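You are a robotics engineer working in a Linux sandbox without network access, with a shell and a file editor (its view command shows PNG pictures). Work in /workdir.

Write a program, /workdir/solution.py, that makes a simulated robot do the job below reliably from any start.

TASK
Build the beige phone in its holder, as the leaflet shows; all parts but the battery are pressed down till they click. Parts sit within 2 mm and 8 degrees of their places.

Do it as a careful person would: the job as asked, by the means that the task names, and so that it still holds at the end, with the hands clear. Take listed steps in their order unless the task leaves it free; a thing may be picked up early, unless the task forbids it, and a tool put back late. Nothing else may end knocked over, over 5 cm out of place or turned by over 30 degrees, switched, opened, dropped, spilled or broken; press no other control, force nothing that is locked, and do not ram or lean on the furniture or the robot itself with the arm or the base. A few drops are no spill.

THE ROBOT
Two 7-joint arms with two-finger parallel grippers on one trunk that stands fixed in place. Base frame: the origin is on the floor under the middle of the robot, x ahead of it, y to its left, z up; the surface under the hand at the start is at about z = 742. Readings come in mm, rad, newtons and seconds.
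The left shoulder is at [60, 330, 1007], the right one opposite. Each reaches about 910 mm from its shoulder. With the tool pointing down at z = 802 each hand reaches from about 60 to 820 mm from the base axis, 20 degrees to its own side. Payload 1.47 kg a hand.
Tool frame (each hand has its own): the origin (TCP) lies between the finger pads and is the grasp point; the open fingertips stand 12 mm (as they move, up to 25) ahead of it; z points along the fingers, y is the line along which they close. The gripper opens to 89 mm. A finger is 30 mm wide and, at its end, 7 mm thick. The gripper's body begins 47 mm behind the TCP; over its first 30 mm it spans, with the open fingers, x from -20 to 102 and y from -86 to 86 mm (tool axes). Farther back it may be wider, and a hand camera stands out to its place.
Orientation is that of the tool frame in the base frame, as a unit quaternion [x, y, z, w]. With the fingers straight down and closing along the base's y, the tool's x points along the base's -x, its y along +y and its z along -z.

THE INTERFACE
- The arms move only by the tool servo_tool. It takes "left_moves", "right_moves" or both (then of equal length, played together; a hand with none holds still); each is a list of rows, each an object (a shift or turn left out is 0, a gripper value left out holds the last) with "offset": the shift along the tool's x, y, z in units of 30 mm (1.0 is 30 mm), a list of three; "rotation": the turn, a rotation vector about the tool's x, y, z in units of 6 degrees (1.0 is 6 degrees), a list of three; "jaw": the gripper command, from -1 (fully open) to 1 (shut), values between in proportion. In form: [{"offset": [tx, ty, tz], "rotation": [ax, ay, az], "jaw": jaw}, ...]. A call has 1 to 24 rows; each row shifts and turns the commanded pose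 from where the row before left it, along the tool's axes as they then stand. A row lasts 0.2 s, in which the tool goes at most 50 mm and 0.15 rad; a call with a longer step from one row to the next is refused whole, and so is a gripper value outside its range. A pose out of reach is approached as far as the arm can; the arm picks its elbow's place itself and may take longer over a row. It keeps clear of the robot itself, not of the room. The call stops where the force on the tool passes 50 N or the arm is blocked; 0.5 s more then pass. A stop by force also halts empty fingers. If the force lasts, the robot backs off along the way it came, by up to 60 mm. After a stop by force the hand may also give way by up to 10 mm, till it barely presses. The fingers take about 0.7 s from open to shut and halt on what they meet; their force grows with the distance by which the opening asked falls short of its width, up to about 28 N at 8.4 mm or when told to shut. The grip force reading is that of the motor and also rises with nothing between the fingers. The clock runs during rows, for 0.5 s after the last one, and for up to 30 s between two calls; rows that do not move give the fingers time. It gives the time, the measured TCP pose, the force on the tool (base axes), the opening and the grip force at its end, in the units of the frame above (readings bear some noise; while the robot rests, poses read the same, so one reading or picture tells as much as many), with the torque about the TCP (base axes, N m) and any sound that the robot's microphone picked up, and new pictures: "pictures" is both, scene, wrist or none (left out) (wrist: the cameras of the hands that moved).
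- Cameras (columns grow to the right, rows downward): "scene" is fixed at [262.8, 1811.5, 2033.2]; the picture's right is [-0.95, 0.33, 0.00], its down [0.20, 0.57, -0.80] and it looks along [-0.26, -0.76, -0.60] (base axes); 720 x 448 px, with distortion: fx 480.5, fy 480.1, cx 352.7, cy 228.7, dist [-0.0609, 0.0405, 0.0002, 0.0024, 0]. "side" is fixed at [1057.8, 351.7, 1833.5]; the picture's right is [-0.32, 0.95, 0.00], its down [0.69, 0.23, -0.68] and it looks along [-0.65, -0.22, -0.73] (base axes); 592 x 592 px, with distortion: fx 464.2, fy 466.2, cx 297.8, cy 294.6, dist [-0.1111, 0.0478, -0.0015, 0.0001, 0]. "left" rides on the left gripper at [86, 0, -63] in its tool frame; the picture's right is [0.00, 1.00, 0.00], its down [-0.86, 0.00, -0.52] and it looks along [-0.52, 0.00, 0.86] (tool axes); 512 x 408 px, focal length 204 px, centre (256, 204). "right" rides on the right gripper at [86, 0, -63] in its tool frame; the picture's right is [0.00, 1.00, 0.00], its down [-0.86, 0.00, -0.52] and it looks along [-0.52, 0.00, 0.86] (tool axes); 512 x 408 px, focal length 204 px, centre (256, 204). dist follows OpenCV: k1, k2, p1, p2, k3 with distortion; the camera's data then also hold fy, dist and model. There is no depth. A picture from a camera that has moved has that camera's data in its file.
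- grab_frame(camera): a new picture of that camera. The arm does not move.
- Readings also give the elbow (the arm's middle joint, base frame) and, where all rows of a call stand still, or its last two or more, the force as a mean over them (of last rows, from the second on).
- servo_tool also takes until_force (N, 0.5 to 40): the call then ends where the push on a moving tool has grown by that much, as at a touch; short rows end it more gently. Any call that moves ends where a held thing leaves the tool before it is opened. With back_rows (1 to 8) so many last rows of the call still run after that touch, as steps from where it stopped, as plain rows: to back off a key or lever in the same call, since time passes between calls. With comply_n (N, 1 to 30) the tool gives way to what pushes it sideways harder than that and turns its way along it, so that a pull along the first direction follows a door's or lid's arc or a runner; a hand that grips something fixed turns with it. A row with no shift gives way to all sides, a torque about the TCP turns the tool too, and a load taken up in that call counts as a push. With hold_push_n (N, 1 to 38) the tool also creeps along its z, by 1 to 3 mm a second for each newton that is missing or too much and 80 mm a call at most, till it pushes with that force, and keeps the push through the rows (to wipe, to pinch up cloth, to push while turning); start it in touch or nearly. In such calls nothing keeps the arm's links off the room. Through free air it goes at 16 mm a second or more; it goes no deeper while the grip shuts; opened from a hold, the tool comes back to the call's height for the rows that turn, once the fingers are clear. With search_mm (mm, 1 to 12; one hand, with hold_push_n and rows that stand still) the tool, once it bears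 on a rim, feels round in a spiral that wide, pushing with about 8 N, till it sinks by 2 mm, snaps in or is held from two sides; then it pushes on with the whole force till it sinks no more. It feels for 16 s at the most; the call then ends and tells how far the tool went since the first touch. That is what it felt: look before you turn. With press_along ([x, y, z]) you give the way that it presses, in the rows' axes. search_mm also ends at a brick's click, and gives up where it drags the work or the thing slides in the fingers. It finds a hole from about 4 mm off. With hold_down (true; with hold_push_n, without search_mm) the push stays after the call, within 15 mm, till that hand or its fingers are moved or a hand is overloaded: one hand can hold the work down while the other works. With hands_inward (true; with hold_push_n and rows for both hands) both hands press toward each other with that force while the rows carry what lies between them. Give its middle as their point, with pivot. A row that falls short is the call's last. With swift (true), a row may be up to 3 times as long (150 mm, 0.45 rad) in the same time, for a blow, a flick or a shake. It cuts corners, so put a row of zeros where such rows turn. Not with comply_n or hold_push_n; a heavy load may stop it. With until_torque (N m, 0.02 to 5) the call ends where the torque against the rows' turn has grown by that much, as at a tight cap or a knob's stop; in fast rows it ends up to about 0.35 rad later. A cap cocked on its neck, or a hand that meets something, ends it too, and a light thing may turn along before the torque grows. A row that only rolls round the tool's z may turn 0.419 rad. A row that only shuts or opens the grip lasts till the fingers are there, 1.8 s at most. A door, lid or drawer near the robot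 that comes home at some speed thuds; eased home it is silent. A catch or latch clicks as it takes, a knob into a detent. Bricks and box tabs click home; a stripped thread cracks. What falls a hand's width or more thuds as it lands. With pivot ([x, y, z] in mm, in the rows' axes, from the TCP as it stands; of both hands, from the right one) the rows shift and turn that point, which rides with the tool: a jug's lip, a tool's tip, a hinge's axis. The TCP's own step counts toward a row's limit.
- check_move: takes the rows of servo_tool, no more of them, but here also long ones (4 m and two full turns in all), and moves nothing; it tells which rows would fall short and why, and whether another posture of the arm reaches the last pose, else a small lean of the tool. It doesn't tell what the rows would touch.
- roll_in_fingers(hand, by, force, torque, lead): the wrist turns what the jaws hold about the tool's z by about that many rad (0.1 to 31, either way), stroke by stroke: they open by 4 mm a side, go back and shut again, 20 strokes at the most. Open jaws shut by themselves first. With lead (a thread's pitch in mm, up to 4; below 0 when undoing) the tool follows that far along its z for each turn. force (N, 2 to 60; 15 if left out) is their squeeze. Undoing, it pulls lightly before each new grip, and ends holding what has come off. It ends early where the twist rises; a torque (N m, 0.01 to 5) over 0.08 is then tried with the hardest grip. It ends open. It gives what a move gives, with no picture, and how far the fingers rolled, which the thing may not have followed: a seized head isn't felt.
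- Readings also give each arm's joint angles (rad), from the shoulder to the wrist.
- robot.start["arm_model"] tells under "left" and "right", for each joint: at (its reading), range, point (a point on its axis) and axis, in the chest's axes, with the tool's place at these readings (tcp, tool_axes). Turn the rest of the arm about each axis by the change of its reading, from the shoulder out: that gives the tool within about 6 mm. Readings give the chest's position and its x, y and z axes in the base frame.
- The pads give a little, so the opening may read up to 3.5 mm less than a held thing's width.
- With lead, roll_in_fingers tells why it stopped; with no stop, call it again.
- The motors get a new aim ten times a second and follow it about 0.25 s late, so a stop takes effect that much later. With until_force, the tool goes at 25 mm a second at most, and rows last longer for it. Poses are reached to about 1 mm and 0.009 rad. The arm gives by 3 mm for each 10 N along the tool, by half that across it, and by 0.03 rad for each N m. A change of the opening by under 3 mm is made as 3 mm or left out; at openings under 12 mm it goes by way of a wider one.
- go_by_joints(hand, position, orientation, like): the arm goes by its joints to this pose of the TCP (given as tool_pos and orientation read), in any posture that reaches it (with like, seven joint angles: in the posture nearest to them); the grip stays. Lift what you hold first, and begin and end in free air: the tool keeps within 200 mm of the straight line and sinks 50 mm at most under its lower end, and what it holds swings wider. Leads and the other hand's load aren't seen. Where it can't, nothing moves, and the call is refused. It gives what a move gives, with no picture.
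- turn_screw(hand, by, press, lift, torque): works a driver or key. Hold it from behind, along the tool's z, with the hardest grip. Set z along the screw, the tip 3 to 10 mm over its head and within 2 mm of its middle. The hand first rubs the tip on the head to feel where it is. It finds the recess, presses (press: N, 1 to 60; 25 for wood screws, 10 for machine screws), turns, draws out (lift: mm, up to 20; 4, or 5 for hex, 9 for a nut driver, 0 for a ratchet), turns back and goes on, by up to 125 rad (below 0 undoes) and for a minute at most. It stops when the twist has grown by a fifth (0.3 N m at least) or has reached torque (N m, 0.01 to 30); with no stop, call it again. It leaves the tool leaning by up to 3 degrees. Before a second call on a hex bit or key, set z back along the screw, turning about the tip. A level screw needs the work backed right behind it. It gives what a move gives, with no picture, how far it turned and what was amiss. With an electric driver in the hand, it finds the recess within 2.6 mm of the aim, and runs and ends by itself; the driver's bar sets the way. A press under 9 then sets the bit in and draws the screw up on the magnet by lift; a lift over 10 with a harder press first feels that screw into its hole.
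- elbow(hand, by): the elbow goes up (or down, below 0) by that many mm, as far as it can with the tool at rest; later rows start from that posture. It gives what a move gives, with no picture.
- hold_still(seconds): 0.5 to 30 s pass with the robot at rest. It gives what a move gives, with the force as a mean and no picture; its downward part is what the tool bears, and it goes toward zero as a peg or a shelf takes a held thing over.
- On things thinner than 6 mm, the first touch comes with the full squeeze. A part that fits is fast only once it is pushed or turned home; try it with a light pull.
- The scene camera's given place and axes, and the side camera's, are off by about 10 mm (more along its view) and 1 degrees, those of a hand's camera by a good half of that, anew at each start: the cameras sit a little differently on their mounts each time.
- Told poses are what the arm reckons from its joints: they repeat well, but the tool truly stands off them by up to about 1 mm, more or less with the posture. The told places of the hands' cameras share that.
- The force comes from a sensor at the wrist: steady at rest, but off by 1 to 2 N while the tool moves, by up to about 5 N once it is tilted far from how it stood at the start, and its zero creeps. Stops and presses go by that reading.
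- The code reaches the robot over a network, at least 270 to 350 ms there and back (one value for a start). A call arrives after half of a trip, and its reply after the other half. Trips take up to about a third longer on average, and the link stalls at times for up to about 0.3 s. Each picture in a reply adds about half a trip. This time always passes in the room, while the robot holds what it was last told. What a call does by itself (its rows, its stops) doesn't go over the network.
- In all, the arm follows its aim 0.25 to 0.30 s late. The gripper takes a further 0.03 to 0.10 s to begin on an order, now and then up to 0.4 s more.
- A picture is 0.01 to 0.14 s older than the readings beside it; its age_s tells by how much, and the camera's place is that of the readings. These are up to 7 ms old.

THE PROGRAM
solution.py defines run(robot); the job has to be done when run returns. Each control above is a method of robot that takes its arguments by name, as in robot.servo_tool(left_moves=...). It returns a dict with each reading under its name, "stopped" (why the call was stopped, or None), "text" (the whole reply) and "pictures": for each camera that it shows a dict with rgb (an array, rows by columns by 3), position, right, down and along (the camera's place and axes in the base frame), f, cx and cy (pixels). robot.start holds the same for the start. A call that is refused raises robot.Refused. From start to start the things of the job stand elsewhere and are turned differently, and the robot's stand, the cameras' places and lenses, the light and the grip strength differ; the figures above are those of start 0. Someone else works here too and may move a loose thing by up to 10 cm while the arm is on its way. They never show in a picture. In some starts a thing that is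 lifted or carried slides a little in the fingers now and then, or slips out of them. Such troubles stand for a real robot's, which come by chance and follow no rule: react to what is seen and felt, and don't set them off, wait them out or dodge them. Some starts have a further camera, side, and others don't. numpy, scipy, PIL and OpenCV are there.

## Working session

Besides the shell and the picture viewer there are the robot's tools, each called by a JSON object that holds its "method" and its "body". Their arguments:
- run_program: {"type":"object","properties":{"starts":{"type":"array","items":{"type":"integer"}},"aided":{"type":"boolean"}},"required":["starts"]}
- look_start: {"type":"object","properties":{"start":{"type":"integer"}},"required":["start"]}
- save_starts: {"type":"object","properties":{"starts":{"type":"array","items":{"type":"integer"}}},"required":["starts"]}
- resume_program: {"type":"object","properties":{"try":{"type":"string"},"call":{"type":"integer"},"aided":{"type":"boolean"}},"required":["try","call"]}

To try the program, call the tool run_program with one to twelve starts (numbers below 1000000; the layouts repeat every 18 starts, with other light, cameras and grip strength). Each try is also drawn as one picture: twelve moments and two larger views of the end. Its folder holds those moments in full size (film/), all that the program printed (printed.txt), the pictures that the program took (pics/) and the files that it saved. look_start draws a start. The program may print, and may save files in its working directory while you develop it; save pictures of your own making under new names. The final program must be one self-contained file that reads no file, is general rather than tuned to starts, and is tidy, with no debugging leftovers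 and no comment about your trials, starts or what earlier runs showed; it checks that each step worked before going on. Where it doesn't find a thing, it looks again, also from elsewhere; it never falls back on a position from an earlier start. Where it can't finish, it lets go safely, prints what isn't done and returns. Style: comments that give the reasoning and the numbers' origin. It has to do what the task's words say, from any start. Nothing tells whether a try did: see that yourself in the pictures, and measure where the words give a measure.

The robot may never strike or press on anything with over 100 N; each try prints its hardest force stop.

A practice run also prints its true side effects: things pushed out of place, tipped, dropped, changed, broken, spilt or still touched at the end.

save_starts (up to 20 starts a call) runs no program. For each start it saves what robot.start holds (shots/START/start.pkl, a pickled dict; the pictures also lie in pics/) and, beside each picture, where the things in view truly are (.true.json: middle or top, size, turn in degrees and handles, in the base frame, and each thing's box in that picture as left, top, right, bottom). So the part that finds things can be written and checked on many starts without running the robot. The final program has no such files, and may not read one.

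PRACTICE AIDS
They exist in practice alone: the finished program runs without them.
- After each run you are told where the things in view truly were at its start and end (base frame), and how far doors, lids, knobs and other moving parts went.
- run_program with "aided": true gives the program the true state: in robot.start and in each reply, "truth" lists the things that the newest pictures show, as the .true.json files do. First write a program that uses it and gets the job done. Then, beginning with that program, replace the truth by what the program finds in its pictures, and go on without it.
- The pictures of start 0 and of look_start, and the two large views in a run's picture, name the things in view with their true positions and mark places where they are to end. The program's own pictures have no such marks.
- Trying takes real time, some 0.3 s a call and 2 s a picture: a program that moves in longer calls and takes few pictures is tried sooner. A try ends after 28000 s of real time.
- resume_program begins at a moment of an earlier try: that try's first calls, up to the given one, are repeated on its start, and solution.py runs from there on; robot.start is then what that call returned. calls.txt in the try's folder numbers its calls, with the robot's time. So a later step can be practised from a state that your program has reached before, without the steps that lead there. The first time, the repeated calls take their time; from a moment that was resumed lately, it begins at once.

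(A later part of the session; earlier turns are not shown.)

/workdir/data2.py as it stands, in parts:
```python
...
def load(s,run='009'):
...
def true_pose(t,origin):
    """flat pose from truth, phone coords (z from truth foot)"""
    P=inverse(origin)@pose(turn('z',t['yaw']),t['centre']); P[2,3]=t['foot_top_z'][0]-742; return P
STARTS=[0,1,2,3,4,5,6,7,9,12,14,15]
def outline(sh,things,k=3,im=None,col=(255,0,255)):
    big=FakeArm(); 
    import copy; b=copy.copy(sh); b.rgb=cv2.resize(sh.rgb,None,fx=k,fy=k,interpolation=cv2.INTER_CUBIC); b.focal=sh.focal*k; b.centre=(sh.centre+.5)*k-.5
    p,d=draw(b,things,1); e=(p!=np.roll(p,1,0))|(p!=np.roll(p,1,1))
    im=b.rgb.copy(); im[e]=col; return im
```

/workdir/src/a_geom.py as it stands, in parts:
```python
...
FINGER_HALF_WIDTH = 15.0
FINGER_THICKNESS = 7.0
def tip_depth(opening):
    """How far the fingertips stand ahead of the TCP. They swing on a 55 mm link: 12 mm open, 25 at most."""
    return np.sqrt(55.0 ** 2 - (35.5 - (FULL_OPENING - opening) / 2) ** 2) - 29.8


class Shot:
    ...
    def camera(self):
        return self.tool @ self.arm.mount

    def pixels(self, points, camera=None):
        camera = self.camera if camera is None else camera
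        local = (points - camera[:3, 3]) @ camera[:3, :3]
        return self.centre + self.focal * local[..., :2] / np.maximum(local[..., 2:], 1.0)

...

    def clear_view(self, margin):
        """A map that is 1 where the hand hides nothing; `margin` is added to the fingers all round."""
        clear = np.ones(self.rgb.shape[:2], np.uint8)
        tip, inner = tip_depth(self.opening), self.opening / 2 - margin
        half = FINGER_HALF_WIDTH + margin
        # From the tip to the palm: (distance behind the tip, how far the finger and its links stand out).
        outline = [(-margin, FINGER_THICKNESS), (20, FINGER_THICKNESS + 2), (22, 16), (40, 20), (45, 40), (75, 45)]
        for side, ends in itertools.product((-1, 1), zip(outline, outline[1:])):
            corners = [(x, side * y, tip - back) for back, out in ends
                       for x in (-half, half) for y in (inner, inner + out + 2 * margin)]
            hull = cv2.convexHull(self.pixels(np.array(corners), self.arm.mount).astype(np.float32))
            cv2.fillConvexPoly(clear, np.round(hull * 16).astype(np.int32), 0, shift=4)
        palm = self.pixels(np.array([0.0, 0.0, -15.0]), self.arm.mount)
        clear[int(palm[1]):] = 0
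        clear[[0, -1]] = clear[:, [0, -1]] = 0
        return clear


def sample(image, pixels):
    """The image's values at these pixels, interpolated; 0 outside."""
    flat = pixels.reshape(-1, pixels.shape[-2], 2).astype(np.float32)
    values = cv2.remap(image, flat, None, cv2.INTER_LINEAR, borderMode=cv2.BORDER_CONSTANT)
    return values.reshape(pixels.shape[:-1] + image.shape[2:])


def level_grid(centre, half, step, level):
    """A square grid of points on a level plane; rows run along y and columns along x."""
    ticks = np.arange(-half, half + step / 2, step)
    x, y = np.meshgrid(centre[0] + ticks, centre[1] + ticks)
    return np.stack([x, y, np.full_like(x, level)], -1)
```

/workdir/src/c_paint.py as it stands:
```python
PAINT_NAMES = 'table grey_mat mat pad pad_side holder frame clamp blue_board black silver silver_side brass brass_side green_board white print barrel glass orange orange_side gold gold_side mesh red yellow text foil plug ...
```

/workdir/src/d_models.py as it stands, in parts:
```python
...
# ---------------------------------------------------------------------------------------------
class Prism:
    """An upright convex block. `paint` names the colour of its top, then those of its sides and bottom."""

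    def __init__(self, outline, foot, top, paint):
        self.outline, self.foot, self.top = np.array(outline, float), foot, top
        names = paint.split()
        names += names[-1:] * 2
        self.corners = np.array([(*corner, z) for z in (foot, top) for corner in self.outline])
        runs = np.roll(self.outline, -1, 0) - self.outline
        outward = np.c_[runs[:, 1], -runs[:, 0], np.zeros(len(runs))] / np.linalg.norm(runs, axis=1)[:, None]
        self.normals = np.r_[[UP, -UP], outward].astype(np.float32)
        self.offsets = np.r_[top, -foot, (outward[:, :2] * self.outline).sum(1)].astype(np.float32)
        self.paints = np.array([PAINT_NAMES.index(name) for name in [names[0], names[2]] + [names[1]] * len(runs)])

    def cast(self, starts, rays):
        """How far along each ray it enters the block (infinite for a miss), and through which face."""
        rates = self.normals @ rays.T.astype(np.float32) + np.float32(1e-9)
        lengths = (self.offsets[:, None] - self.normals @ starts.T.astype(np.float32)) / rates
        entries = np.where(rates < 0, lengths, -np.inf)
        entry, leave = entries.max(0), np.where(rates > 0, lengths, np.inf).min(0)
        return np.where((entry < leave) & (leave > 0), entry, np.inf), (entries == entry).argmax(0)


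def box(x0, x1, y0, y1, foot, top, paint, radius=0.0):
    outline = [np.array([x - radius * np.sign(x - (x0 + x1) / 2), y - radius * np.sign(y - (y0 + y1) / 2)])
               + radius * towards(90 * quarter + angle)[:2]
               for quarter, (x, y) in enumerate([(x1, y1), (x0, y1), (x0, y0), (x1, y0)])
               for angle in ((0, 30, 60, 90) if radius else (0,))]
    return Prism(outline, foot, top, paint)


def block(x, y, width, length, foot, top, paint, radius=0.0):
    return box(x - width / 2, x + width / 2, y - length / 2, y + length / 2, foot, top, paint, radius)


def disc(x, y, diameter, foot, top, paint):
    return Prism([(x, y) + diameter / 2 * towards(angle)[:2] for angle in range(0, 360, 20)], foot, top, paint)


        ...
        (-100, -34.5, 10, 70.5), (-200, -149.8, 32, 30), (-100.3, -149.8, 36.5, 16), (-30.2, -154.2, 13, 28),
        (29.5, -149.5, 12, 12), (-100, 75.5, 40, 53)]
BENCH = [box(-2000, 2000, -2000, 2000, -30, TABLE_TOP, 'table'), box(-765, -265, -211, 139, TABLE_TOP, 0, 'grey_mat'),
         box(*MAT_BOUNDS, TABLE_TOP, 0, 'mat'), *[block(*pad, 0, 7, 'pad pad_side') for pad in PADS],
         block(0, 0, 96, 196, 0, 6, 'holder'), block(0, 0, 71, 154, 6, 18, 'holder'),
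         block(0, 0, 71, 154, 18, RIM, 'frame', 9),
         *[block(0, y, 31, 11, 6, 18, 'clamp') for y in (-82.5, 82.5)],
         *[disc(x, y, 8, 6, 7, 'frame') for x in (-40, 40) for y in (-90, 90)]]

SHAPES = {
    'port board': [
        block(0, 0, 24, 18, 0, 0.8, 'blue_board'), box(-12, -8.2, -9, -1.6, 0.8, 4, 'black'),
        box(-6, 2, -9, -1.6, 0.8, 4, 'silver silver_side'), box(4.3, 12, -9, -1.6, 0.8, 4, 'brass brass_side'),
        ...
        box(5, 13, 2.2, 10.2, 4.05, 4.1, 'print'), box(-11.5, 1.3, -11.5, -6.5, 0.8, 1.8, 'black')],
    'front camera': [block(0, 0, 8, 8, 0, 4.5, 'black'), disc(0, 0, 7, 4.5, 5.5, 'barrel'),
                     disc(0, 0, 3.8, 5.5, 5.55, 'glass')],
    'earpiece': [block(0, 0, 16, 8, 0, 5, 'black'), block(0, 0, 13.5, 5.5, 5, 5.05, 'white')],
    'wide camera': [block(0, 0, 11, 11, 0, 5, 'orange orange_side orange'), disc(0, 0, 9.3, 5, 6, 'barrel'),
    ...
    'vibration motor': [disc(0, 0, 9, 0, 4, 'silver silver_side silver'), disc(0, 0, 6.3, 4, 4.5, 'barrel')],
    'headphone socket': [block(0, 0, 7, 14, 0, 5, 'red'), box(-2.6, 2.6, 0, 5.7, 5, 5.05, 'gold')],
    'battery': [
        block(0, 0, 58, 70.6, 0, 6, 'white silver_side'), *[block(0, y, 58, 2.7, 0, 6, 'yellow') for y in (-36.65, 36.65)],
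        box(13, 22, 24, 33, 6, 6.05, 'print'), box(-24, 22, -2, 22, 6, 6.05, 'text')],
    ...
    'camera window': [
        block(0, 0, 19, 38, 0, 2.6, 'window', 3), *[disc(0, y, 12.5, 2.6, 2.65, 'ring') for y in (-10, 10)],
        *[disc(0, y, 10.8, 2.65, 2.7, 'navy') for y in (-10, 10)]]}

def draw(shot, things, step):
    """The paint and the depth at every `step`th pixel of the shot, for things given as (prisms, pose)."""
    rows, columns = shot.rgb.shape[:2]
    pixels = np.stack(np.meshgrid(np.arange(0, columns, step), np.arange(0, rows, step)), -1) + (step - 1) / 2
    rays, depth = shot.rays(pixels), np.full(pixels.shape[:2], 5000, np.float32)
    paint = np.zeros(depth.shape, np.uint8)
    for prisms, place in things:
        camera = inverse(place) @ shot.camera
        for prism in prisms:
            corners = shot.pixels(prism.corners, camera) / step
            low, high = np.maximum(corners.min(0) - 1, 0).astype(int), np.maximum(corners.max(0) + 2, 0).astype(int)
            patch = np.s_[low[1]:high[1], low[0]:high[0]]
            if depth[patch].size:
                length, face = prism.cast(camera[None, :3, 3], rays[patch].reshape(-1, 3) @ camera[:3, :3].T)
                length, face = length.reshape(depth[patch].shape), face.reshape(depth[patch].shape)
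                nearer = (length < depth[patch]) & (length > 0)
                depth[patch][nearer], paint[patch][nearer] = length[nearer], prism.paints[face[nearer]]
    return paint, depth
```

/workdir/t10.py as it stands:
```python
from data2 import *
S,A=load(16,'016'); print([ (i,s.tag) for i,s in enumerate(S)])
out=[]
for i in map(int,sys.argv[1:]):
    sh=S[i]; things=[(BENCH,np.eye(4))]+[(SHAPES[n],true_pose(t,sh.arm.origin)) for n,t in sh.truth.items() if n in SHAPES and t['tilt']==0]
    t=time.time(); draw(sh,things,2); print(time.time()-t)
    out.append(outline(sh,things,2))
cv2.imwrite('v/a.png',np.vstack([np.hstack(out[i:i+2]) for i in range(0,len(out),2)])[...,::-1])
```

View /workdir/v/a.png

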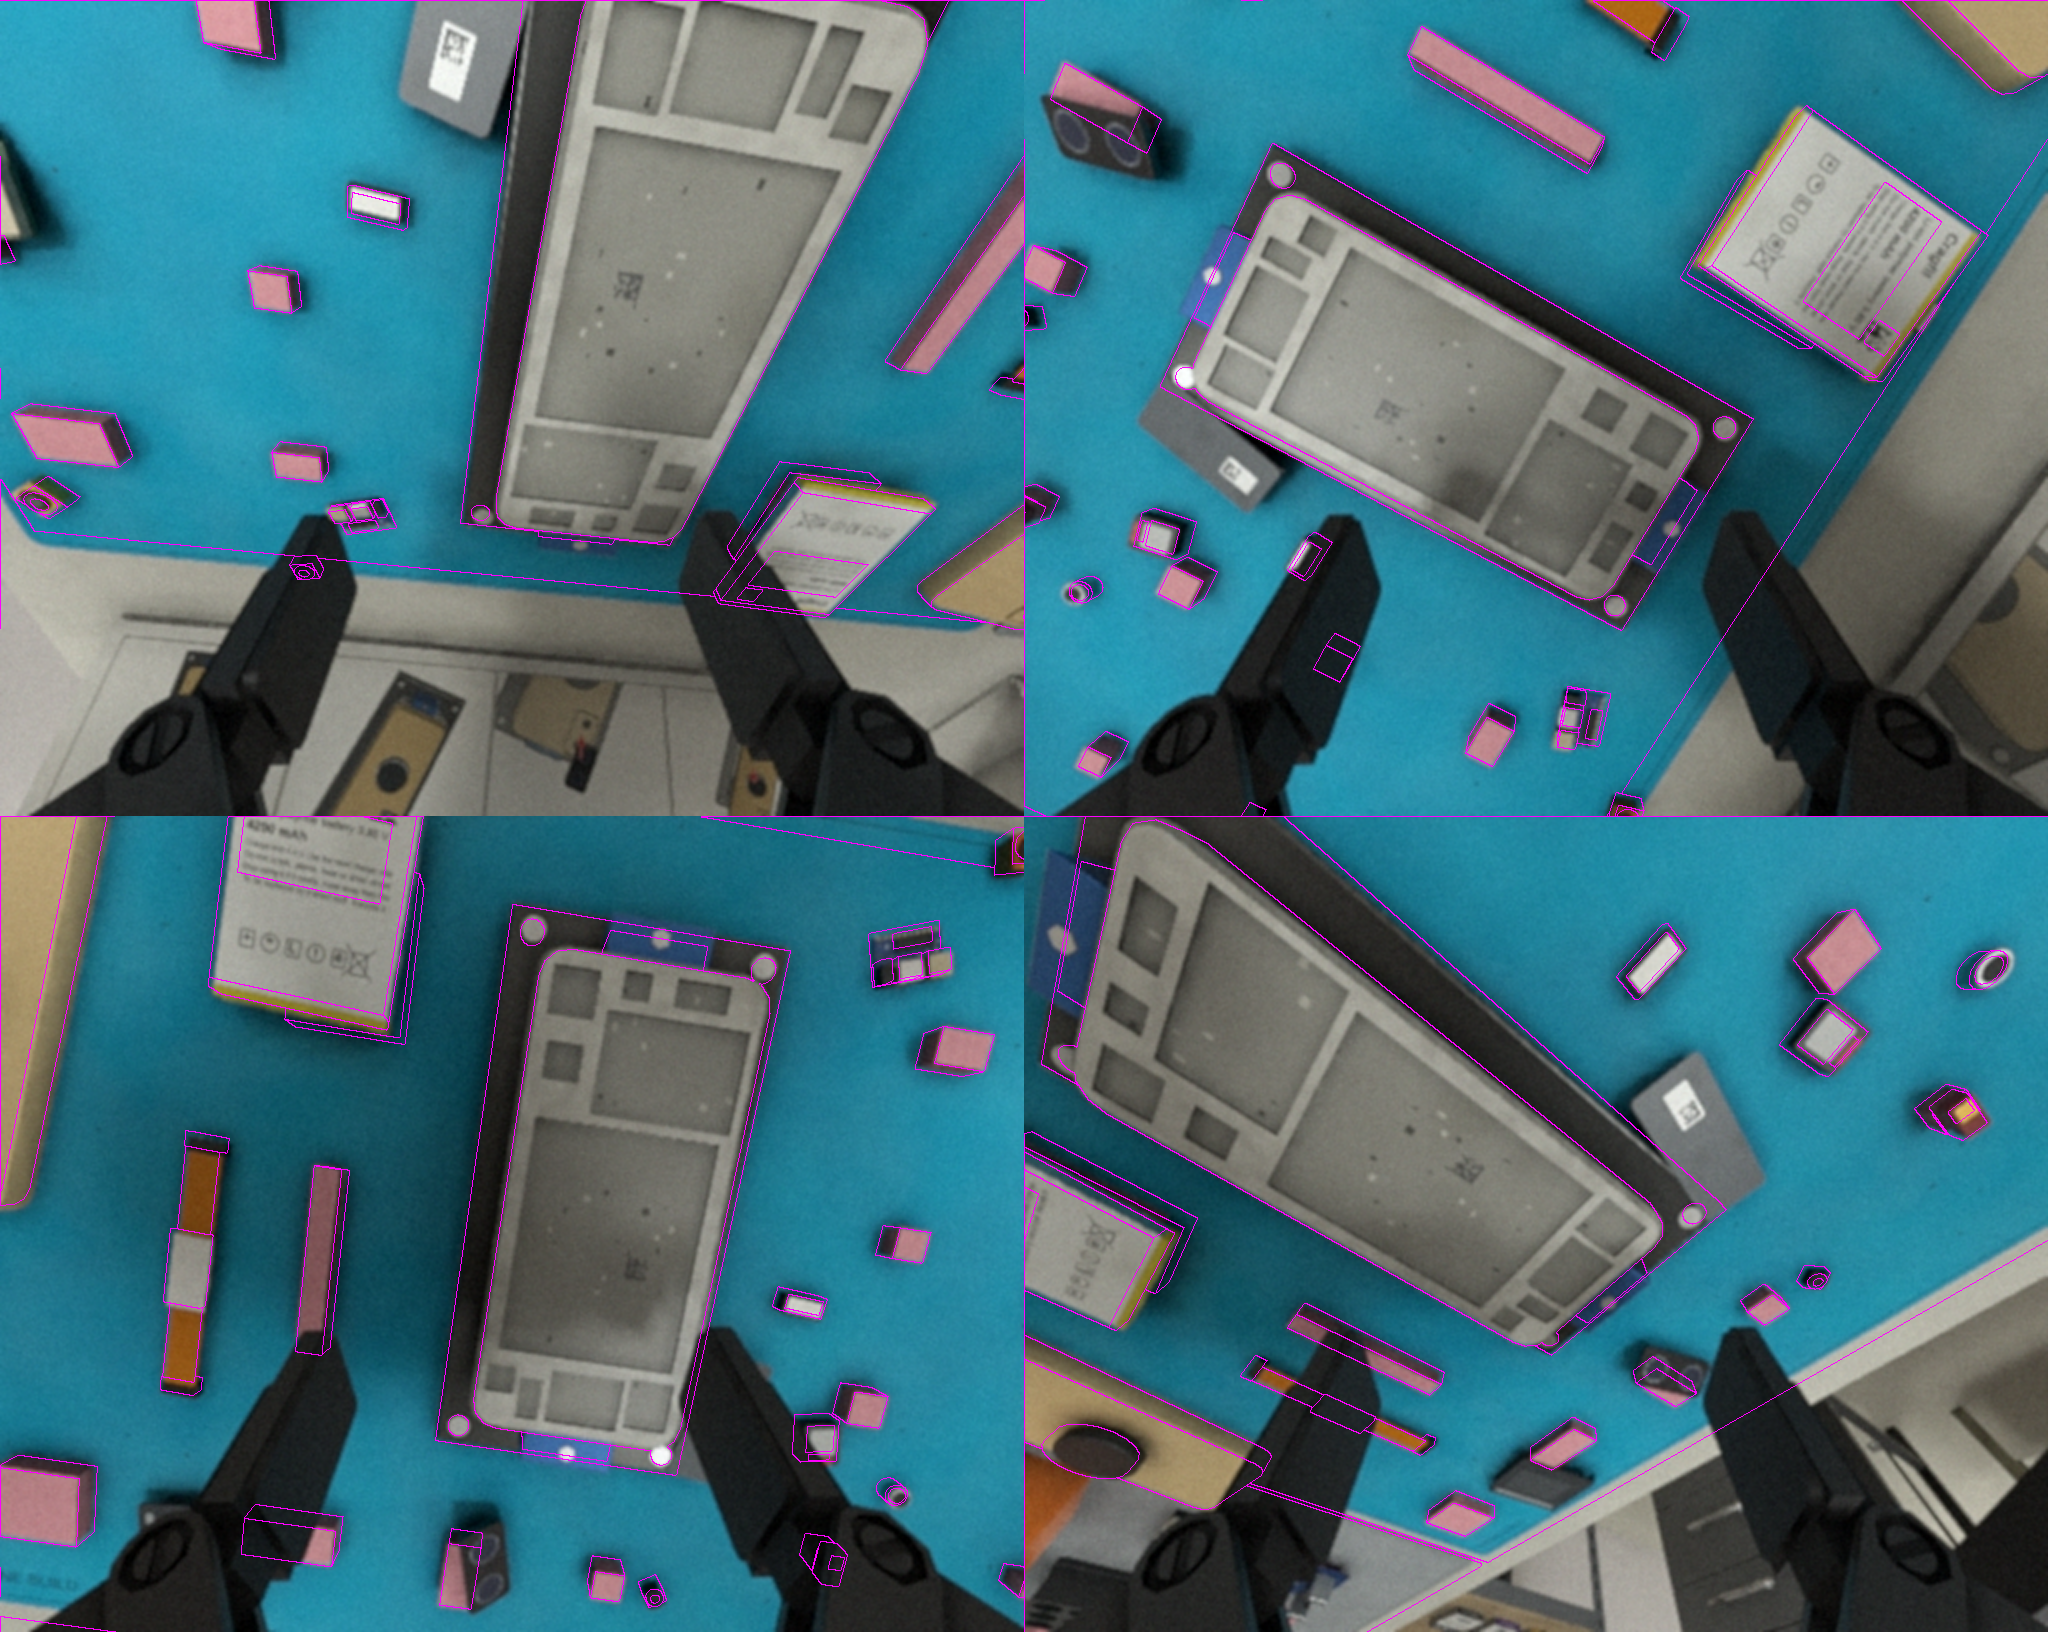

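```bash
cd /workdir; cat > t11.py <<'E'
from data2 import *
def is_mat_blue(rgb):
    red, green, blue = np.moveaxis(rgb.astype(np.float32), -1, 0)
    return (red < 0.62 * green) & (green > 0.68 * blue) & (blue > 0.9 * green) & (blue > 45)
for s,run in [(s,'009') for s in STARTS]+[(13,'016'),(16,'016')]:
    S,A=load(s,run); g=level_grid((0,0),330,1.,0); acc=0;w=1e-9
    for sh in S:
        px=sh.pixels(g); c=sample(sh.clear_view(3),px).astype(float); d=np.linalg.norm(g-sh.camera[:3,3],axis=-1); ww=c*(100/d)**6
        acc=acc+ww*sample(is_mat_blue(sh.rgb).astype(np.float32),px); w=w+ww
    m=acc/w>.5; xs=np.where(m.mean(0)>.25)[0]-330; ys=np.where(m.mean(1)>.35)[0]-330
    print(s,xs[[0,-1]],ys[[0,-1]])
E
python3 t11.py; python3 t10.py 9 10 33 34
```

```text
0 [-249  248] [-203  150]
1 [-250  249] [-204  150]
2 [-250  249] [-203  150]
3 [-249  249] [-203  150]
4 [-249  248] [-204  150]
5 [-250  248] [-204  149]
6 [-249  249] [-204  150]
7 [-250  249] [-203  150]
9 [-249  249] [-204  150]
12 [-250  249] [-203  150]
14 [-250  249] [-203  150]
15 [-249  248] [-203  150]
13 [-215  250] [-203  149]
16 [-212  250] [-203  149]
[(0, 'cal'), (1, 'cal'), (2, 'cal'), (3, 'cal'), (4, 'cal'), (5, 'cal'), (6, 'port board'), (7, 'port board'), (8, 'main board'), (9, 'main board'), (10, 'main board'), (11, 'earpiece'), (12, 'earpiece'), (13, 'wide camera'), (14, 'wide camera'), (15, 'headphone socket'), (16, 'headphone socket'), (17, 'vibration motor'), (18, 'vibration motor'), (19, 'front camera'), (20, 'front camera'), (21, 'main camera'), (22, 'main camera'), (23, 'speaker box'), (24, 'speaker box'), (25, 'camera window'), (26, 'camera window'), (27, 'lower cover'), (28, 'lower cover'), (29, 'lower cover'), (30, 'flex cable'), (31, 'flex cable'), (32, 'flex cable'), (33, 'battery'),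 (34, 'battery'), (35, 'battery'), (36, 'back shell'), (37, 'back shell'), (38, 'back shell'), (39, 'upper cover'), (40, 'upper cover'), (41, 'upper cover')]
0.009735345840454102
0.006757497787475586
0.006764888763427734
0.005649566650390625
```

View /workdir/v/a.png

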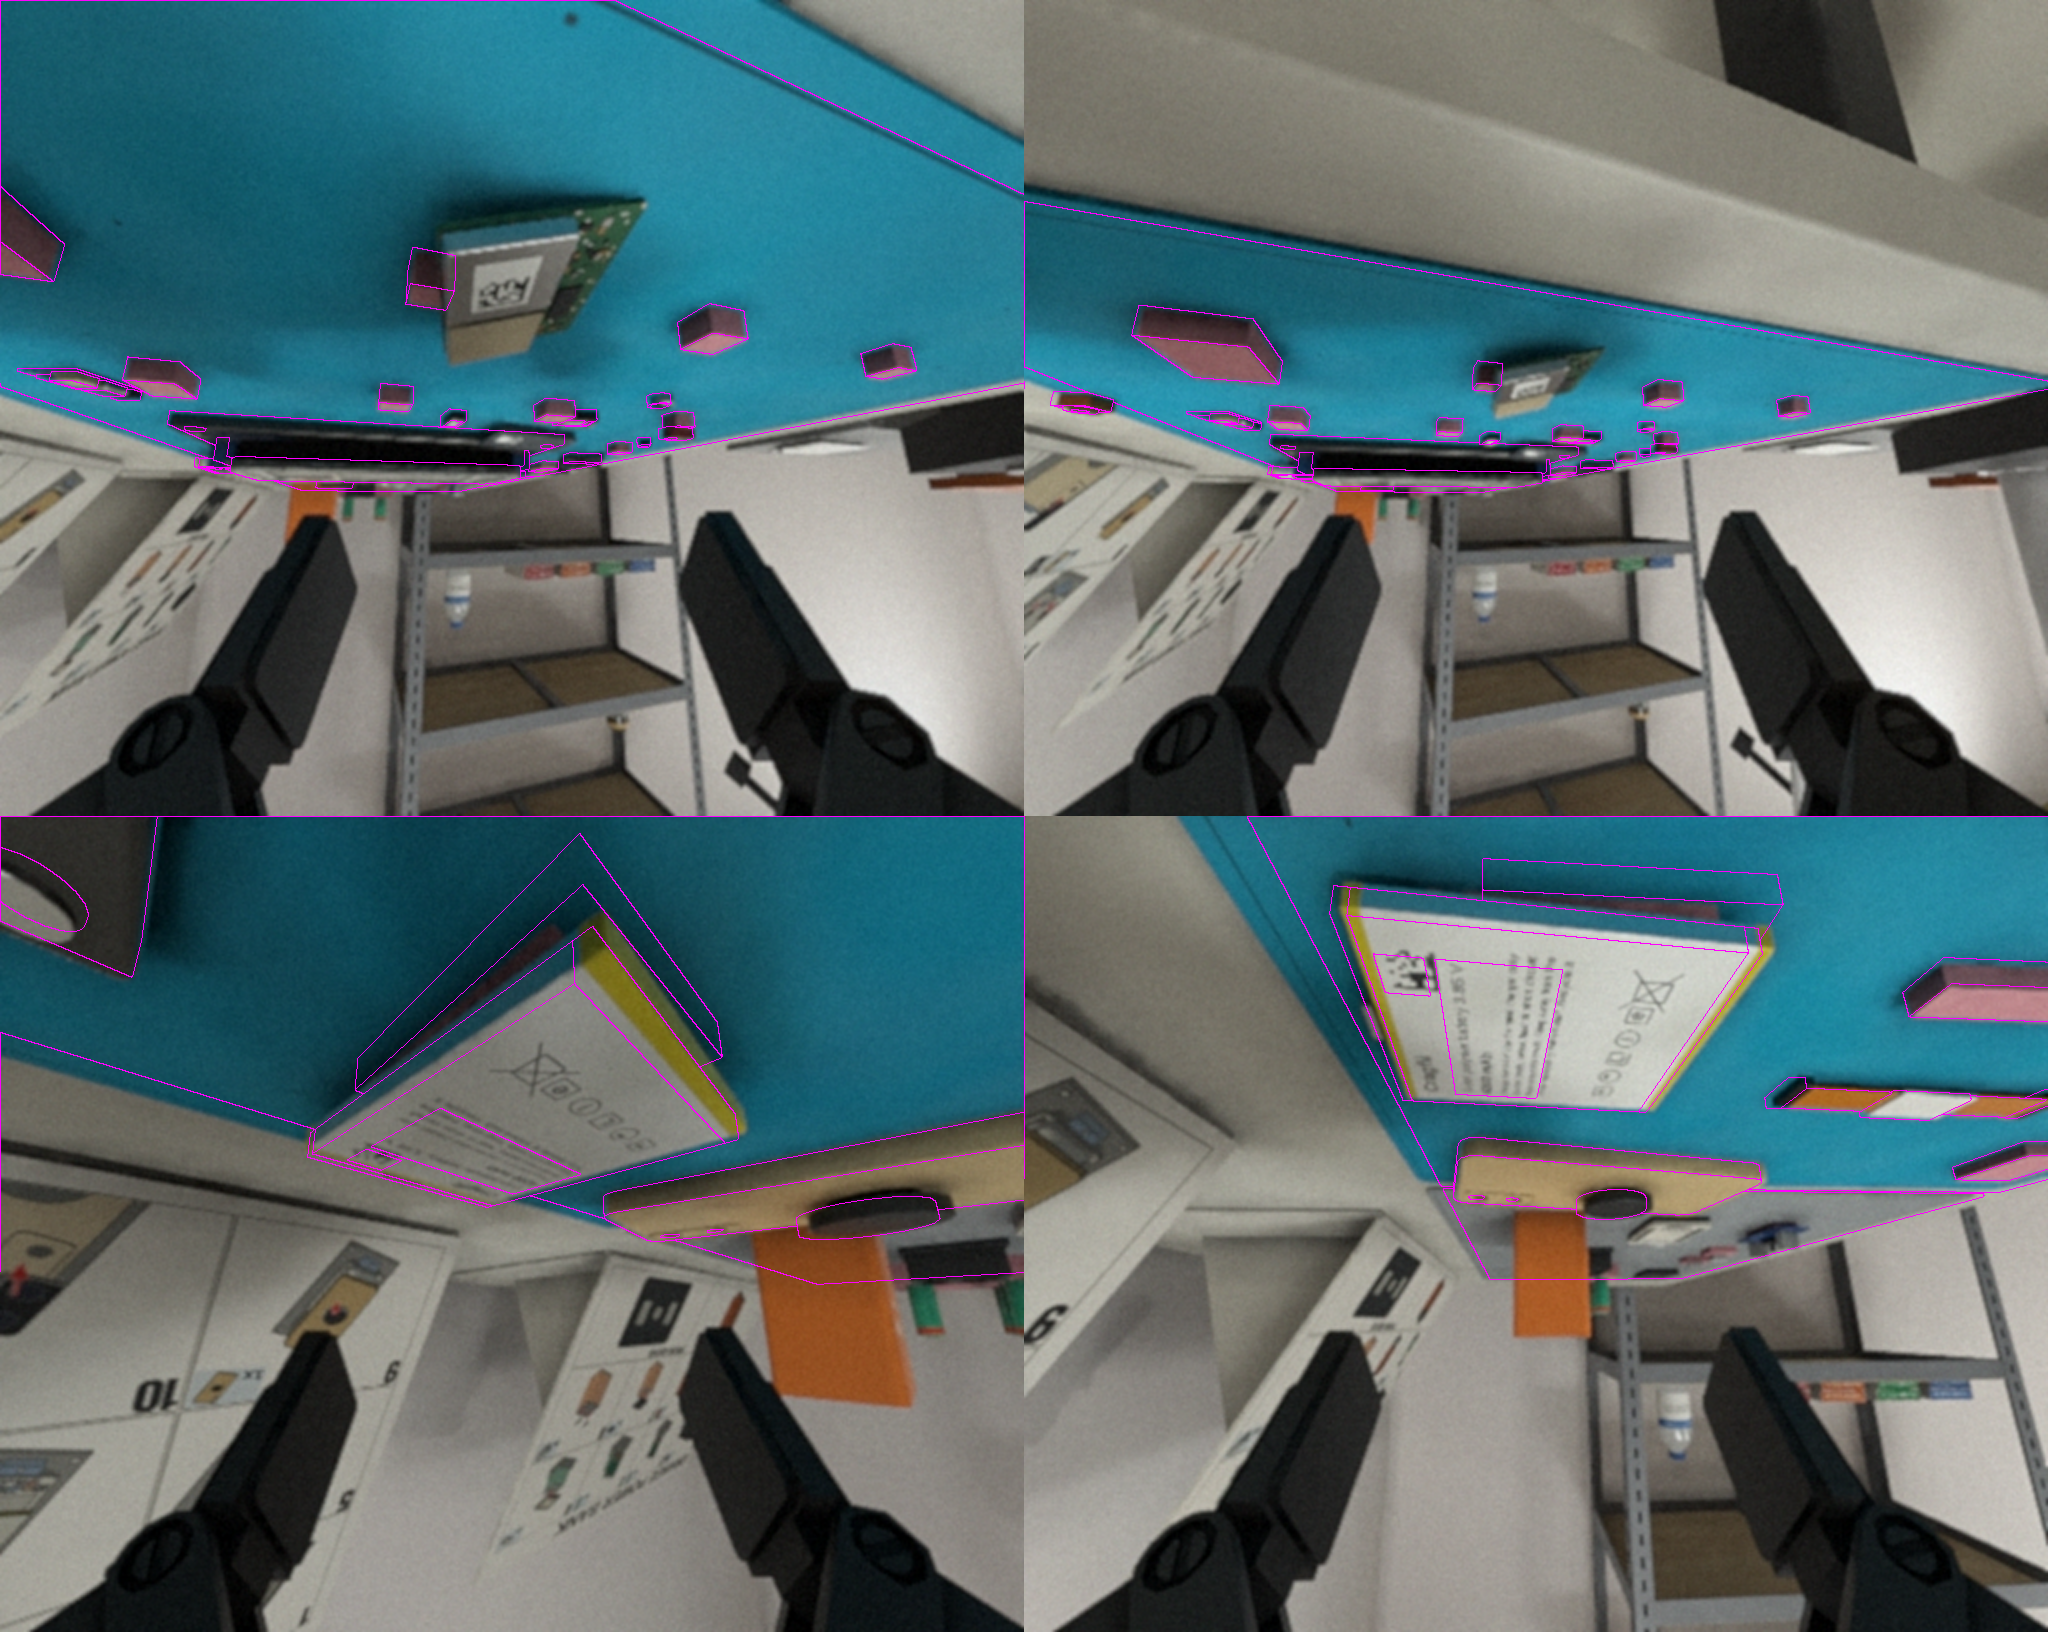

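```bash
cd /workdir; sed -i 's/^MAT_BOUNDS = .*/MAT_BOUNDS = (-250, 250, -204, 150)/; s/box(-765, -265, -211, 139,/box(-758, -258, -204, 150,/; s/(-100, 75.5, 40, 53)/(-108, 85, 40, 53)/; s/block(0, y, 31, 11, 6, 18, .clamp.) for y in (-82.5, 82.5)/block(0, y, 32, 14, 6, 20, '"'clamp'"') for y in (-84, 84)/' src/d_models.py
cat > t12.py <<'E'
from data2 import *
import collections
def feat(rgb,gain=1):
    l=np.log(rgb.astype(np.float32)*gain+10); return np.stack([l.mean(-1),l[...,0]-l[...,1],l[...,1]-l[...,2]],-1)
rows=[]
for s in STARTS:
    S,A=load(s)
    for h,a in A.items():
        out=[]
        for sh in [x for x in S if x.arm is a]:
            p,d=draw(sh,[(BENCH,np.eye(4))],2); cl=sh.clear_view(4)[::2,::2]>0; rgb=sh.rgb[::2,::2]
            r=[]
            for n in('frame','mat','table','pad'):
                m=(cv2.erode((p==PAINT_NAMES.index(n)).astype(np.uint8),np.ones((3,3)))>0)&cl&(d<300)
                r.append(np.median(rgb[m],0) if m.sum()>100 else np.full(3,np.nan))
            out.append(np.concatenate(r))
        out=np.array(out); cal=out[:6]
        print(s,h[0],'frame',np.nanmedian(cal[:,:3],0),'r/g sd',np.nanstd(out[:,0]/out[:,1]).round(3),'mat',np.nanmedian(out[:,3:6],0),'matG sd',np.nanstd(np.log(out[:,4])).round(2),'table',np.nanmedian(out[:,6:9],0),'pad',np.nanmedian(out[:,9:],0))
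E
python3 t12.py 2>&1 | grep -v Warn
```

```text
0 l frame [142.  135.5 123. ] r/g sd 0.006 mat [ 37. 125. 139.] matG sd 0.1 table [142. 134. 118.] pad [173. 125. 123.]
0 r frame [145.  135.  113.5] r/g sd 0.008 mat [ 38. 128. 137.] matG sd 0.09 table [156. 143. 119.] pad [192. 136. 127.]
1 l frame [132.5 130.  118.5] r/g sd 0.006 mat [ 33. 122. 139.] matG sd 0.12 table [138.5 133.  117. ] pad [168.  125.  125.5]
1 r frame [125.5 121.5 110. ] r/g sd 0.007 mat [ 28.  111.  126.5] matG sd 0.12 table [130.  124.5 109.5] pad [163.5 115.  114. ]
2 l frame [158.  153.5 137. ] r/g sd 0.005 mat [ 41. 143. 157.] matG sd 0.09 table [155.5 147.5 125.5] pad [201.5 155.5 147. ]
2 r frame [116.5 116.5 108.5] r/g sd 0.02 mat [ 30. 120. 142.] matG sd 0.1 table [137. 138. 127.] pad [174.  134.  135.5]
3 l frame [142.  140.5 128. ] r/g sd 0.009 mat [ 36. 134. 151.] matG sd 0.11 table [146. 141. 128.] pad [176.  137.5 138.5]
3 r frame [137.5 132.  119. ] r/g sd 0.007 mat [ 34. 124. 143.] matG sd 0.11 table [148.  141.5 125.5] pad [179.5 128.  128. ]
4 l frame [137.5 146.  149. ] r/g sd 0.014 mat [ 33. 131. 166.] matG sd 0.11 table [139.5 142.  137. ] pad [170. 139. 152.]
4 r frame [119.  118.  107.5] r/g sd 0.073 mat [ 27. 108. 128.] matG sd 0.08 table [134.5  130.75 117.5 ] pad [153. 116. 118.]
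5 l frame [126.  130.  120.5] r/g sd 0.006 mat [ 31. 117. 134.] matG sd 0.12 table [126. 127. 114.] pad [156.5 128.  123. ]
5 r frame [125.  121.  108.5] r/g sd 0.023 mat [ 30.  114.5 130.5] matG sd 0.08 table [127. 122. 107.] pad [173.  125.  124.5]
6 l frame [133.  128.  115.5] r/g sd 0.07 mat [ 33. 119. 133.] matG sd 0.11 table [139.5 132.5 117. ] pad [154. 121. 120.]
6 r frame [117.  121.  114.5] r/g sd 0.006 mat [ 30. 119. 144.] matG sd 0.09 table [121.  123.  113.5] pad [165.  129.  132.5]
7 l frame [139.5  130.25 113.  ] r/g sd 0.008 mat [ 35. 120. 132.] matG sd 0.13 table [147. 132. 110.] pad [173. 133. 120.]
7 r frame [132.  126.5 110.5] r/g sd 0.017 mat [ 31. 111. 125.] matG sd 0.09 table [137. 128. 108.] pad [165. 120. 112.]
9 l frame [127.5 132.5 124. ] r/g sd 0.009 mat [ 30. 119. 137.] matG sd 0.12 table [132.  133.5 118. ] pad [157. 123. 127.]
9 r frame [136.5 125.  108. ] r/g sd 0.023 mat [ 35. 119. 133.] matG sd 0.09 table [156.5 138.  115. ] pad [188.5  127.25 122.  ]
12 l frame [145.5 145.  137. ] r/g sd 0.006 mat [ 37. 131. 154.] matG sd 0.1 table [130.  126.  114.5] pad [178.  138.5 141. ]
12 r frame [126.5 123.  116. ] r/g sd 0.009 mat [ 33. 124. 147.] matG sd 0.12 table [148. 144. 132.] pad [165. 122. 126.]
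14 l frame [163.  159.5 143. ] r/g sd 0.007 mat [ 41. 148. 166.] matG sd 0.09 table [164.  156.5 135.5] pad [208. 159. 154.]
14 r frame [118.5 117.  110. ] r/g sd 0.008 mat [ 29. 114. 137.] matG sd 0.11 table [123.5 120.5 112. ] pad [156. 123. 128.]
15 l frame [118.5 119.  111.5] r/g sd 0.007 mat [ 32. 112. 130.] matG sd 0.12 table [124. 122. 112.] pad [154.  113.5 118.5]
15 r frame [138.5 130.  117. ] r/g sd 0.008 mat [ 32.5 116.  133. ] matG sd 0.1 table [160. 149. 133.] pad [183.  120.  120.5]
```

```bash
cd /workdir; cat > t12.py <<'E'
from data2 import *
import collections
def feat(rgb):
    l=np.log(rgb+10); return np.stack([l.mean(-1),l[...,0]-l[...,1],l[...,1]-l[...,2]],-1)
def is_mat_blue(rgb):
    red, green, blue = np.moveaxis(rgb.astype(np.float32), -1, 0)
    return (red < 0.45 * green) & (green > 0.68 * blue) & (blue > 0.9 * green) & (blue > 45)
ST=collections.defaultdict(list)
for s,run in [(s,'009') for s in STARTS]:
    S,A=load(s,run)
    for h,a in A.items():
        v=[]
        for sh in [x for x in S if x.arm is a and x.tag=='cal']:
            p,d=draw(sh,[(BENCH,np.eye(4))],2); cl=sh.clear_view(4)[::2,::2]>0; v.append(sh.rgb[::2,::2][(p==PAINT_NAMES.index('frame'))&cl])
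        v=np.concatenate(v).astype(float); g=np.median(v[:,1:2]/np.maximum(v,1),0); a.gain=g.astype(np.float32)
    for sh in S:
        T=sh.truth
        things=[(BENCH,np.eye(4))]+[(SHAPES[n],true_pose(t,sh.arm.origin)) for n,t in T.items() if n in SHAPES and t['tilt']==0]
        p,d=draw(sh,things,1); cl=sh.clear_view(4)>0
        rgb=sh.rgb*sh.arm.gain
        w=(is_mat_blue(rgb)&(p==2)&cl).astype(np.float32); L=np.log(rgb[...,1]+1)*w
        sm=lambda im,s: cv2.resize(cv2.GaussianBlur(cv2.resize(im,None,fx=.125,fy=.125,interpolation=cv2.INTER_AREA),(0,0),s),im.shape[::-1])
        mean=(L.sum()+np.log(125))/(w.sum()+1)
        ill=np.exp((sm(L,3)+.02*mean)/(sm(w,3)+.02))
        f=feat(rgb*(125/ill)[...,None])
        for i in np.unique(p):
            m=(cv2.erode((p==i).astype(np.uint8),np.ones((3,3)))>0)&cl&(d<170)
            if PAINT_NAMES[i] in('glass','ring','yellow','red','stripe','barrel') or PAINT_NAMES[i].endswith('side'): m=(p==i)&cl&(d<135) if m.sum()<3 else m
            if m.sum(): x=f[m]; ST[PAINT_NAMES[i]].append(x[np.random.permutation(len(x))[:60]])
for n in PAINT_NAMES:
    if not ST[n]: print(n,'none'); continue
    x=np.concatenate(ST[n]); q=np.percentile(x,[5,25,50,75,95],axis=0)
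    l=q[2,0]; g=l+(q[2,2]-q[2,1])/3; rgb=np.exp([g+q[2,1],g,g-q[2,2]])-10
    print(f'{n:12s}{len(x):6d} rgb',rgb.round(),'L',q[:,0],'a',q[:,1],'b',q[:,2])
E
python3 t12.py 2>&1 | grep -v Warn
```

```text
table        34878 rgb [156. 155. 153.] L [4.3  4.95 5.1  5.17 5.3 ] a [-0.02 -0.    0.01  0.01  0.04] b [-0.02 -0.    0.01  0.03  0.05]
grey_mat      8935 rgb [106. 108. 114.] L [4.16 4.6  4.78 4.9  5.03] a [-0.05 -0.03 -0.02 -0.    0.42] b [-0.07 -0.05 -0.04 -0.03  0.27]
mat          40140 rgb [ 33. 126. 160.] L [4.38 4.55 4.6  4.63 4.68] a [-1.38 -1.24 -1.16 -1.09 -0.98] b [-0.25 -0.23 -0.22 -0.21 -0.2 ]
pad          37165 rgb [187. 133. 147.] L [4.74 5.05 5.1  5.15 5.25] a [0.16 0.31 0.32 0.34 0.38] b [-0.12 -0.1  -0.1  -0.09 -0.06]
pad_side     37379 rgb [61. 49. 58.] L [3.78 4.01 4.19 4.49 4.7 ] a [-0.26  0.08  0.19  0.27  0.35] b [-0.22 -0.17 -0.15 -0.12 -0.06]
holder       32180 rgb [43. 43. 44.] L [2.83 3.56 3.98 4.27 4.94] a [-1.08 -0.05 -0.01  0.02  0.07] b [-0.21 -0.05 -0.02  0.02  0.09]
frame        30797 rgb [136. 136. 137.] L [3.67 4.74 4.98 5.17 5.45] a [-0.13 -0.01 -0.    0.01  0.02] b [-0.08 -0.02 -0.    0.01  0.03]
clamp        23774 rgb [ 43.  72. 116.] L [3.29 3.99 4.4  4.66 5.05] a [-0.73 -0.49 -0.44 -0.33 -0.01] b [-0.52 -0.46 -0.43 -0.37 -0.05]
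blue_board    9561 rgb [ 60.  74. 103.] L [3.93 4.29 4.47 4.66 4.99] a [-0.58 -0.29 -0.18 -0.12 -0.02] b [-0.48 -0.38 -0.3  -0.22 -0.06]
black        25178 rgb [36. 42. 47.] L [2.95 3.41 3.95 4.19 4.52] a [-0.96 -0.43 -0.12 -0.04  0.  ] b [-0.26 -0.17 -0.08 -0.05  0.01]
silver       10888 rgb [164. 165. 172.] L [4.49 4.97 5.18 5.37 5.54] a [-0.19 -0.02 -0.01  0.01  0.02] b [-0.13 -0.06 -0.04 -0.02  0.01]
silver_side  16142 rgb [ 60. 114. 138.] L [3.78 4.29 4.69 4.85 5.39] a [-1.28 -0.8  -0.58 -0.25  0.  ] b [-0.25 -0.21 -0.18 -0.11  0.08]
brass        10151 rgb [159. 152. 138.] L [4.66 5.03 5.07 5.13 5.2 ] a [-0.08  0.03  0.04  0.05  0.07] b [-0.02  0.06  0.09  0.12  0.15]
brass_side    5060 rgb [46. 55. 54.] L [3.35 3.87 4.12 4.41 5.05] a [-1.1  -0.37 -0.15 -0.02  0.05] b [-0.24 -0.1   0.01  0.08  0.19]
green_board   4278 rgb [63. 83. 72.] L [3.92 4.24 4.41 4.59 4.88] a [-0.7  -0.35 -0.24 -0.16 -0.05] b [-0.04  0.07  0.12  0.18  0.27]
white        24635 rgb [224. 226. 232.] L [5.18 5.38 5.47 5.57 5.71] a [-0.03 -0.01 -0.01 -0.    0.01] b [-0.05 -0.03 -0.03 -0.02  0.  ]
print         9707 rgb [163. 164. 167.] L [4.08 4.82 5.17 5.38 5.57] a [-0.03 -0.01 -0.01  0.01  0.04] b [-0.05 -0.03 -0.02  0.    0.08]
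barrel       16538 rgb [51. 50. 51.] L [3.79 3.98 4.11 4.27 4.82] a [-0.07 -0.02  0.01  0.09  0.41] b [-0.08 -0.05 -0.02  0.07  0.44]
glass         9465 rgb [47. 46. 47.] L [3.53 3.88 4.04 4.21 5.33] a [-0.04 -0.01  0.01  0.03  0.06] b [-0.08 -0.04 -0.02  0.    0.04]
orange        2718 rgb [126.  78.  56.] L [4.05 4.33 4.52 4.76 5.14] a [-0.17  0.29  0.44  0.53  0.63] b [-0.11  0.17  0.29  0.4   0.57]
orange_side   5965 rgb [23. 36. 29.] L [3.3  3.5  3.66 3.92 4.46] a [-1.09 -0.67 -0.34 -0.04  0.41] b [-0.2  -0.05  0.17  0.33  0.57]
gold         10366 rgb [177. 146.  88.] L [4.33 4.76 4.95 5.2  5.44] a [-0.05  0.08  0.18  0.23  0.28] b [0.02 0.32 0.47 0.59 0.68]
gold_side     5624 rgb [35. 71. 46.] L [3.73 3.94 4.08 4.27 4.97] a [-1.14 -0.8  -0.58 -0.31  0.09] b [-0.13  0.19  0.37  0.47  0.74]
mesh          8862 rgb [165. 167. 173.] L [4.97 5.14 5.18 5.22 5.28] a [-0.03 -0.02 -0.01 -0.    0.01] b [-0.05 -0.04 -0.03 -0.02 -0.01]
red          13090 rgb [86. 52. 55.] L [3.53 3.84 4.29 4.53 4.76] a [-0.14  0.32  0.44  0.57  0.75] b [-0.2  -0.12 -0.05 -0.    0.17]
yellow       14457 rgb [194. 183.  69.] L [4.56 4.88 4.98 5.09 5.28] a [-0.12  0.02  0.06  0.08  0.1 ] b [0.23 0.64 0.89 1.12 1.36]
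text          8946 rgb [218. 220. 224.] L [5.08 5.32 5.44 5.53 5.71] a [-0.02 -0.01 -0.01 -0.    0.01] b [-0.04 -0.03 -0.02 -0.01  0.01]
foil          8290 rgb [190. 116.  43.] L [4.47 4.6  4.7  4.85 5.17] a [0.23 0.39 0.46 0.49 0.51] b [0.17 0.51 0.87 1.02 1.22]
plug          8547 rgb [48. 49. 49.] L [3.28 3.89 4.07 4.41 5.08] a [-1.09 -0.12 -0.    0.04  0.3 ] b [-0.22 -0.06 -0.01  0.04  0.28]
light_cover   1082 rgb [86. 89. 96.] L [4.32 4.5  4.61 4.73 4.93] a [-0.08 -0.05 -0.04 -0.03 -0.01] b [-0.09 -0.08 -0.07 -0.05 -0.03]
dark_cover    5043 rgb [59. 63. 68.] L [3.72 4.15 4.3  4.43 4.74] a [-0.23 -0.07 -0.05 -0.03 -0.  ] b [-0.14 -0.09 -0.07 -0.06 -0.03]
stripe        3269 rgb [135. 139. 148.] L [4.49 4.93 5.01 5.08 5.18] a [-0.05 -0.03 -0.02 -0.01  0.  ] b [-0.08 -0.07 -0.06 -0.05 -0.03]
beige        13391 rgb [187. 164. 126.] L [4.78 5.03 5.12 5.19 5.3 ] a [0.09 0.11 0.12 0.14 0.16] b [0.18 0.23 0.25 0.26 0.28]
beige_side   11492 rgb [113. 106.  86.] L [4.37 4.59 4.71 4.81 4.93] a [-0.14  0.03  0.06  0.08  0.11] b [0.   0.16 0.19 0.21 0.25]
knob          6963 rgb [44. 44. 45.] L [3.63 3.85 4.   4.14 4.42] a [-0.06 -0.03 -0.01  0.02  0.11] b [-0.06 -0.04 -0.02  0.04  0.2 ]
hole          5424 rgb [13. 17. 14.] L [2.47 2.83 3.2  3.73 4.49] a [-1.13 -0.65 -0.14  0.1   0.25] b [-0.19 -0.03  0.12  0.3   0.62]
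window        6475 rgb [40. 41. 44.] L [3.25 3.63 3.94 4.31 5.  ] a [-0.91 -0.14 -0.02  0.    0.06] b [-0.21 -0.1  -0.06 -0.04  0.02]
ring          2794 rgb [83. 85. 94.] L [3.65 4.15 4.58 4.92 5.27] a [-0.08 -0.04 -0.03 -0.01  0.01] b [-0.27 -0.12 -0.09 -0.06 -0.02]
navy          5583 rgb [50. 53. 69.] L [3.73 4.01 4.2  4.48 5.16] a [-0.12 -0.07 -0.05 -0.03 -0.01] b [-0.39 -0.3  -0.22 -0.15 -0.09]
```

```bash
cd /workdir; rm src/c_paint.py; python3 - <<'E'
s=open('src/a_geom.py').read()
i=s.index('    def clear_view'); j=s.index('def sample(')
s=s[:i].rstrip()+'\n\n\n'+s[j:]
s=s.replace('''def sample(image, pixels):
    """The image's values at these pixels, interpolated; 0 outside."""
    flat = pixels.reshape(-1, pixels.shape[-2], 2).astype(np.float32)
    values = cv2.remap(image, flat, None, cv2.INTER_LINEAR, borderMode=cv2.BORDER_CONSTANT)''','''def sample(image, pixels, way=cv2.INTER_LINEAR):
    """The image's values at these pixels; 0 outside."""
    flat = pixels.reshape(-1, pixels.shape[-2], 2).astype(np.float32)
    values = cv2.remap(image, flat, None, way, borderMode=cv2.BORDER_CONSTANT)''')
open('src/a_geom.py','w').write(s)
s=open('src/d_models.py').read()
s=s.replace('''class Prism:''','''PAINTS = {  # colour where the mat's green reads 125 and the frame is grey; spread of lightness and of the two tints
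    'table': (156, 155, 153, .30, .06, .06), 'grey_mat': (106, 108, 114, .22, .06, .06),
    'mat': (33, 124, 157, .22, .16, .06), 'pad': (187, 133, 147, .18, .07, .06),
    'pad_side': (70, 56, 65, .35, .14, .07), 'holder': (40, 40, 41, .45, .09, .07),
    'frame': (140, 140, 141, .30, .05, .05), 'clamp': (43, 72, 116, .40, .14, .09),
    'finger': (24, 26, 28, .45, .20, .10), 'black': (47, 49, 52, .28, .09, .07),
    'shade': (20, 26, 30, .38, .28, .12), 'white': (224, 226, 232, .17, .05, .05),
    'print': (150, 150, 153, .45, .05, .05), 'text': (205, 207, 211, .24, .05, .05),
    'blue_board': (60, 74, 103, .28, .14, .11), 'green_board': (63, 83, 72, .27, .15, .09),
    'silver': (164, 165, 172, .30, .06, .06), 'silver_side': (60, 105, 125, .45, .40, .12),
    'brass': (159, 152, 138, .22, .06, .06), 'brass_side': (55, 75, 75, .45, .40, .14),
    'orange': (130, 76, 52, .32, .16, .17), 'orange_side': (26, 36, 27, .35, .42, .22),
    'gold': (177, 146, 88, .34, .12, .19), 'gold_side': (35, 71, 46, .32, .36, .22),
    'red': (125, 66, 68, .32, .17, .10), 'red_side': (55, 34, 38, .35, .26, .11),
    'yellow': (194, 183, 69, .26, .09, .32), 'foil': (190, 116, 40, .22, .09, .26),
    'mesh': (160, 162, 169, .17, .05, .05), 'light_cover': (86, 89, 96, .20, .05, .05),
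    'dark_cover': (59, 63, 68, .22, .06, .05), 'beige': (187, 164, 126, .18, .05, .06),
    'beige_side': (113, 106, 86, .22, .08, .07), 'navy': (46, 49, 67, .33, .06, .10),
    'hole': (25, 30, 30, .60, .45, .25)}
PAINT_NAMES = list(PAINTS)


class Prism:''')
s=s.replace("block(0, 0, 8, 8, 0, 4.5, 'black'), disc(0, 0, 7, 4.5, 5.5, 'barrel')","block(0, 0, 8, 8, 0, 4.5, BLACK), disc(0, 0, 7, 4.5, 5.5, BLACK)")
s=s.replace("'barrel'","BLACK").replace("'glass'","'black'").replace("'knob'","BLACK").replace("'window'","BLACK").replace("'plug'","BLACK").replace("'stripe'","'mesh'").replace("'ring'","'print'")
s=s.replace("0.8, 4, 'black')","0.8, 4, BLACK)").replace("0, 5, 'black')","0, 5, BLACK)").replace("0, 5, 'red')","0, 5, 'red red_side red')").replace("'white silver_side'","'white silver_side silver'")
s=s.replace("SHAPES = {","BLACK = 'black shade black'\nSHAPES = {")
s=s.replace('''def draw(''','''def hand_shape(opening):
    """The fingers, their links and the palm in the tool's axes; all but the fingertips with room to spare."""
    tip, inner = tip_depth(opening), opening / 2
    steps = [(0, 20, FINGER_HALF_WIDTH, FINGER_THICKNESS), (8, 20, FINGER_HALF_WIDTH, FINGER_THICKNESS + 2),
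             (19, 41, FINGER_HALF_WIDTH + 1, 21), (39, 75, FINGER_HALF_WIDTH + 4, 47)]
    return [box(-half, half, *sorted((side * inner, side * (inner + out))), tip - back, tip - front, 'finger')
            for side in (-1, 1) for front, back, half, out in steps] + [box(-40, 40, -200, 200, -70, -36, 'finger')]


def draw(''')
open('src/d_models.py','w').write(s)
E
cat > t10.py <<'E'
from data2 import *
S,A=load(12,'009'); print([ (i,s.tag,s.opening) for i,s in enumerate(S) if s.tag=='closed'])
out=[]
for sh in [S[0]]+[s for s in S if s.tag=='closed']+[S[-3]]:
    things=[(BENCH,np.eye(4)),(hand_shape(sh.opening),sh.tool)]
    out.append(outline(sh,things,2))
cv2.imwrite('v/a.png',np.vstack([np.hstack(out[i:i+2]) for i in range(0,len(out),2)])[...,::-1])
E
python3 t10.py
```

```text
[(30, 'closed', 10.4), (55, 'closed', 10.4)]
```

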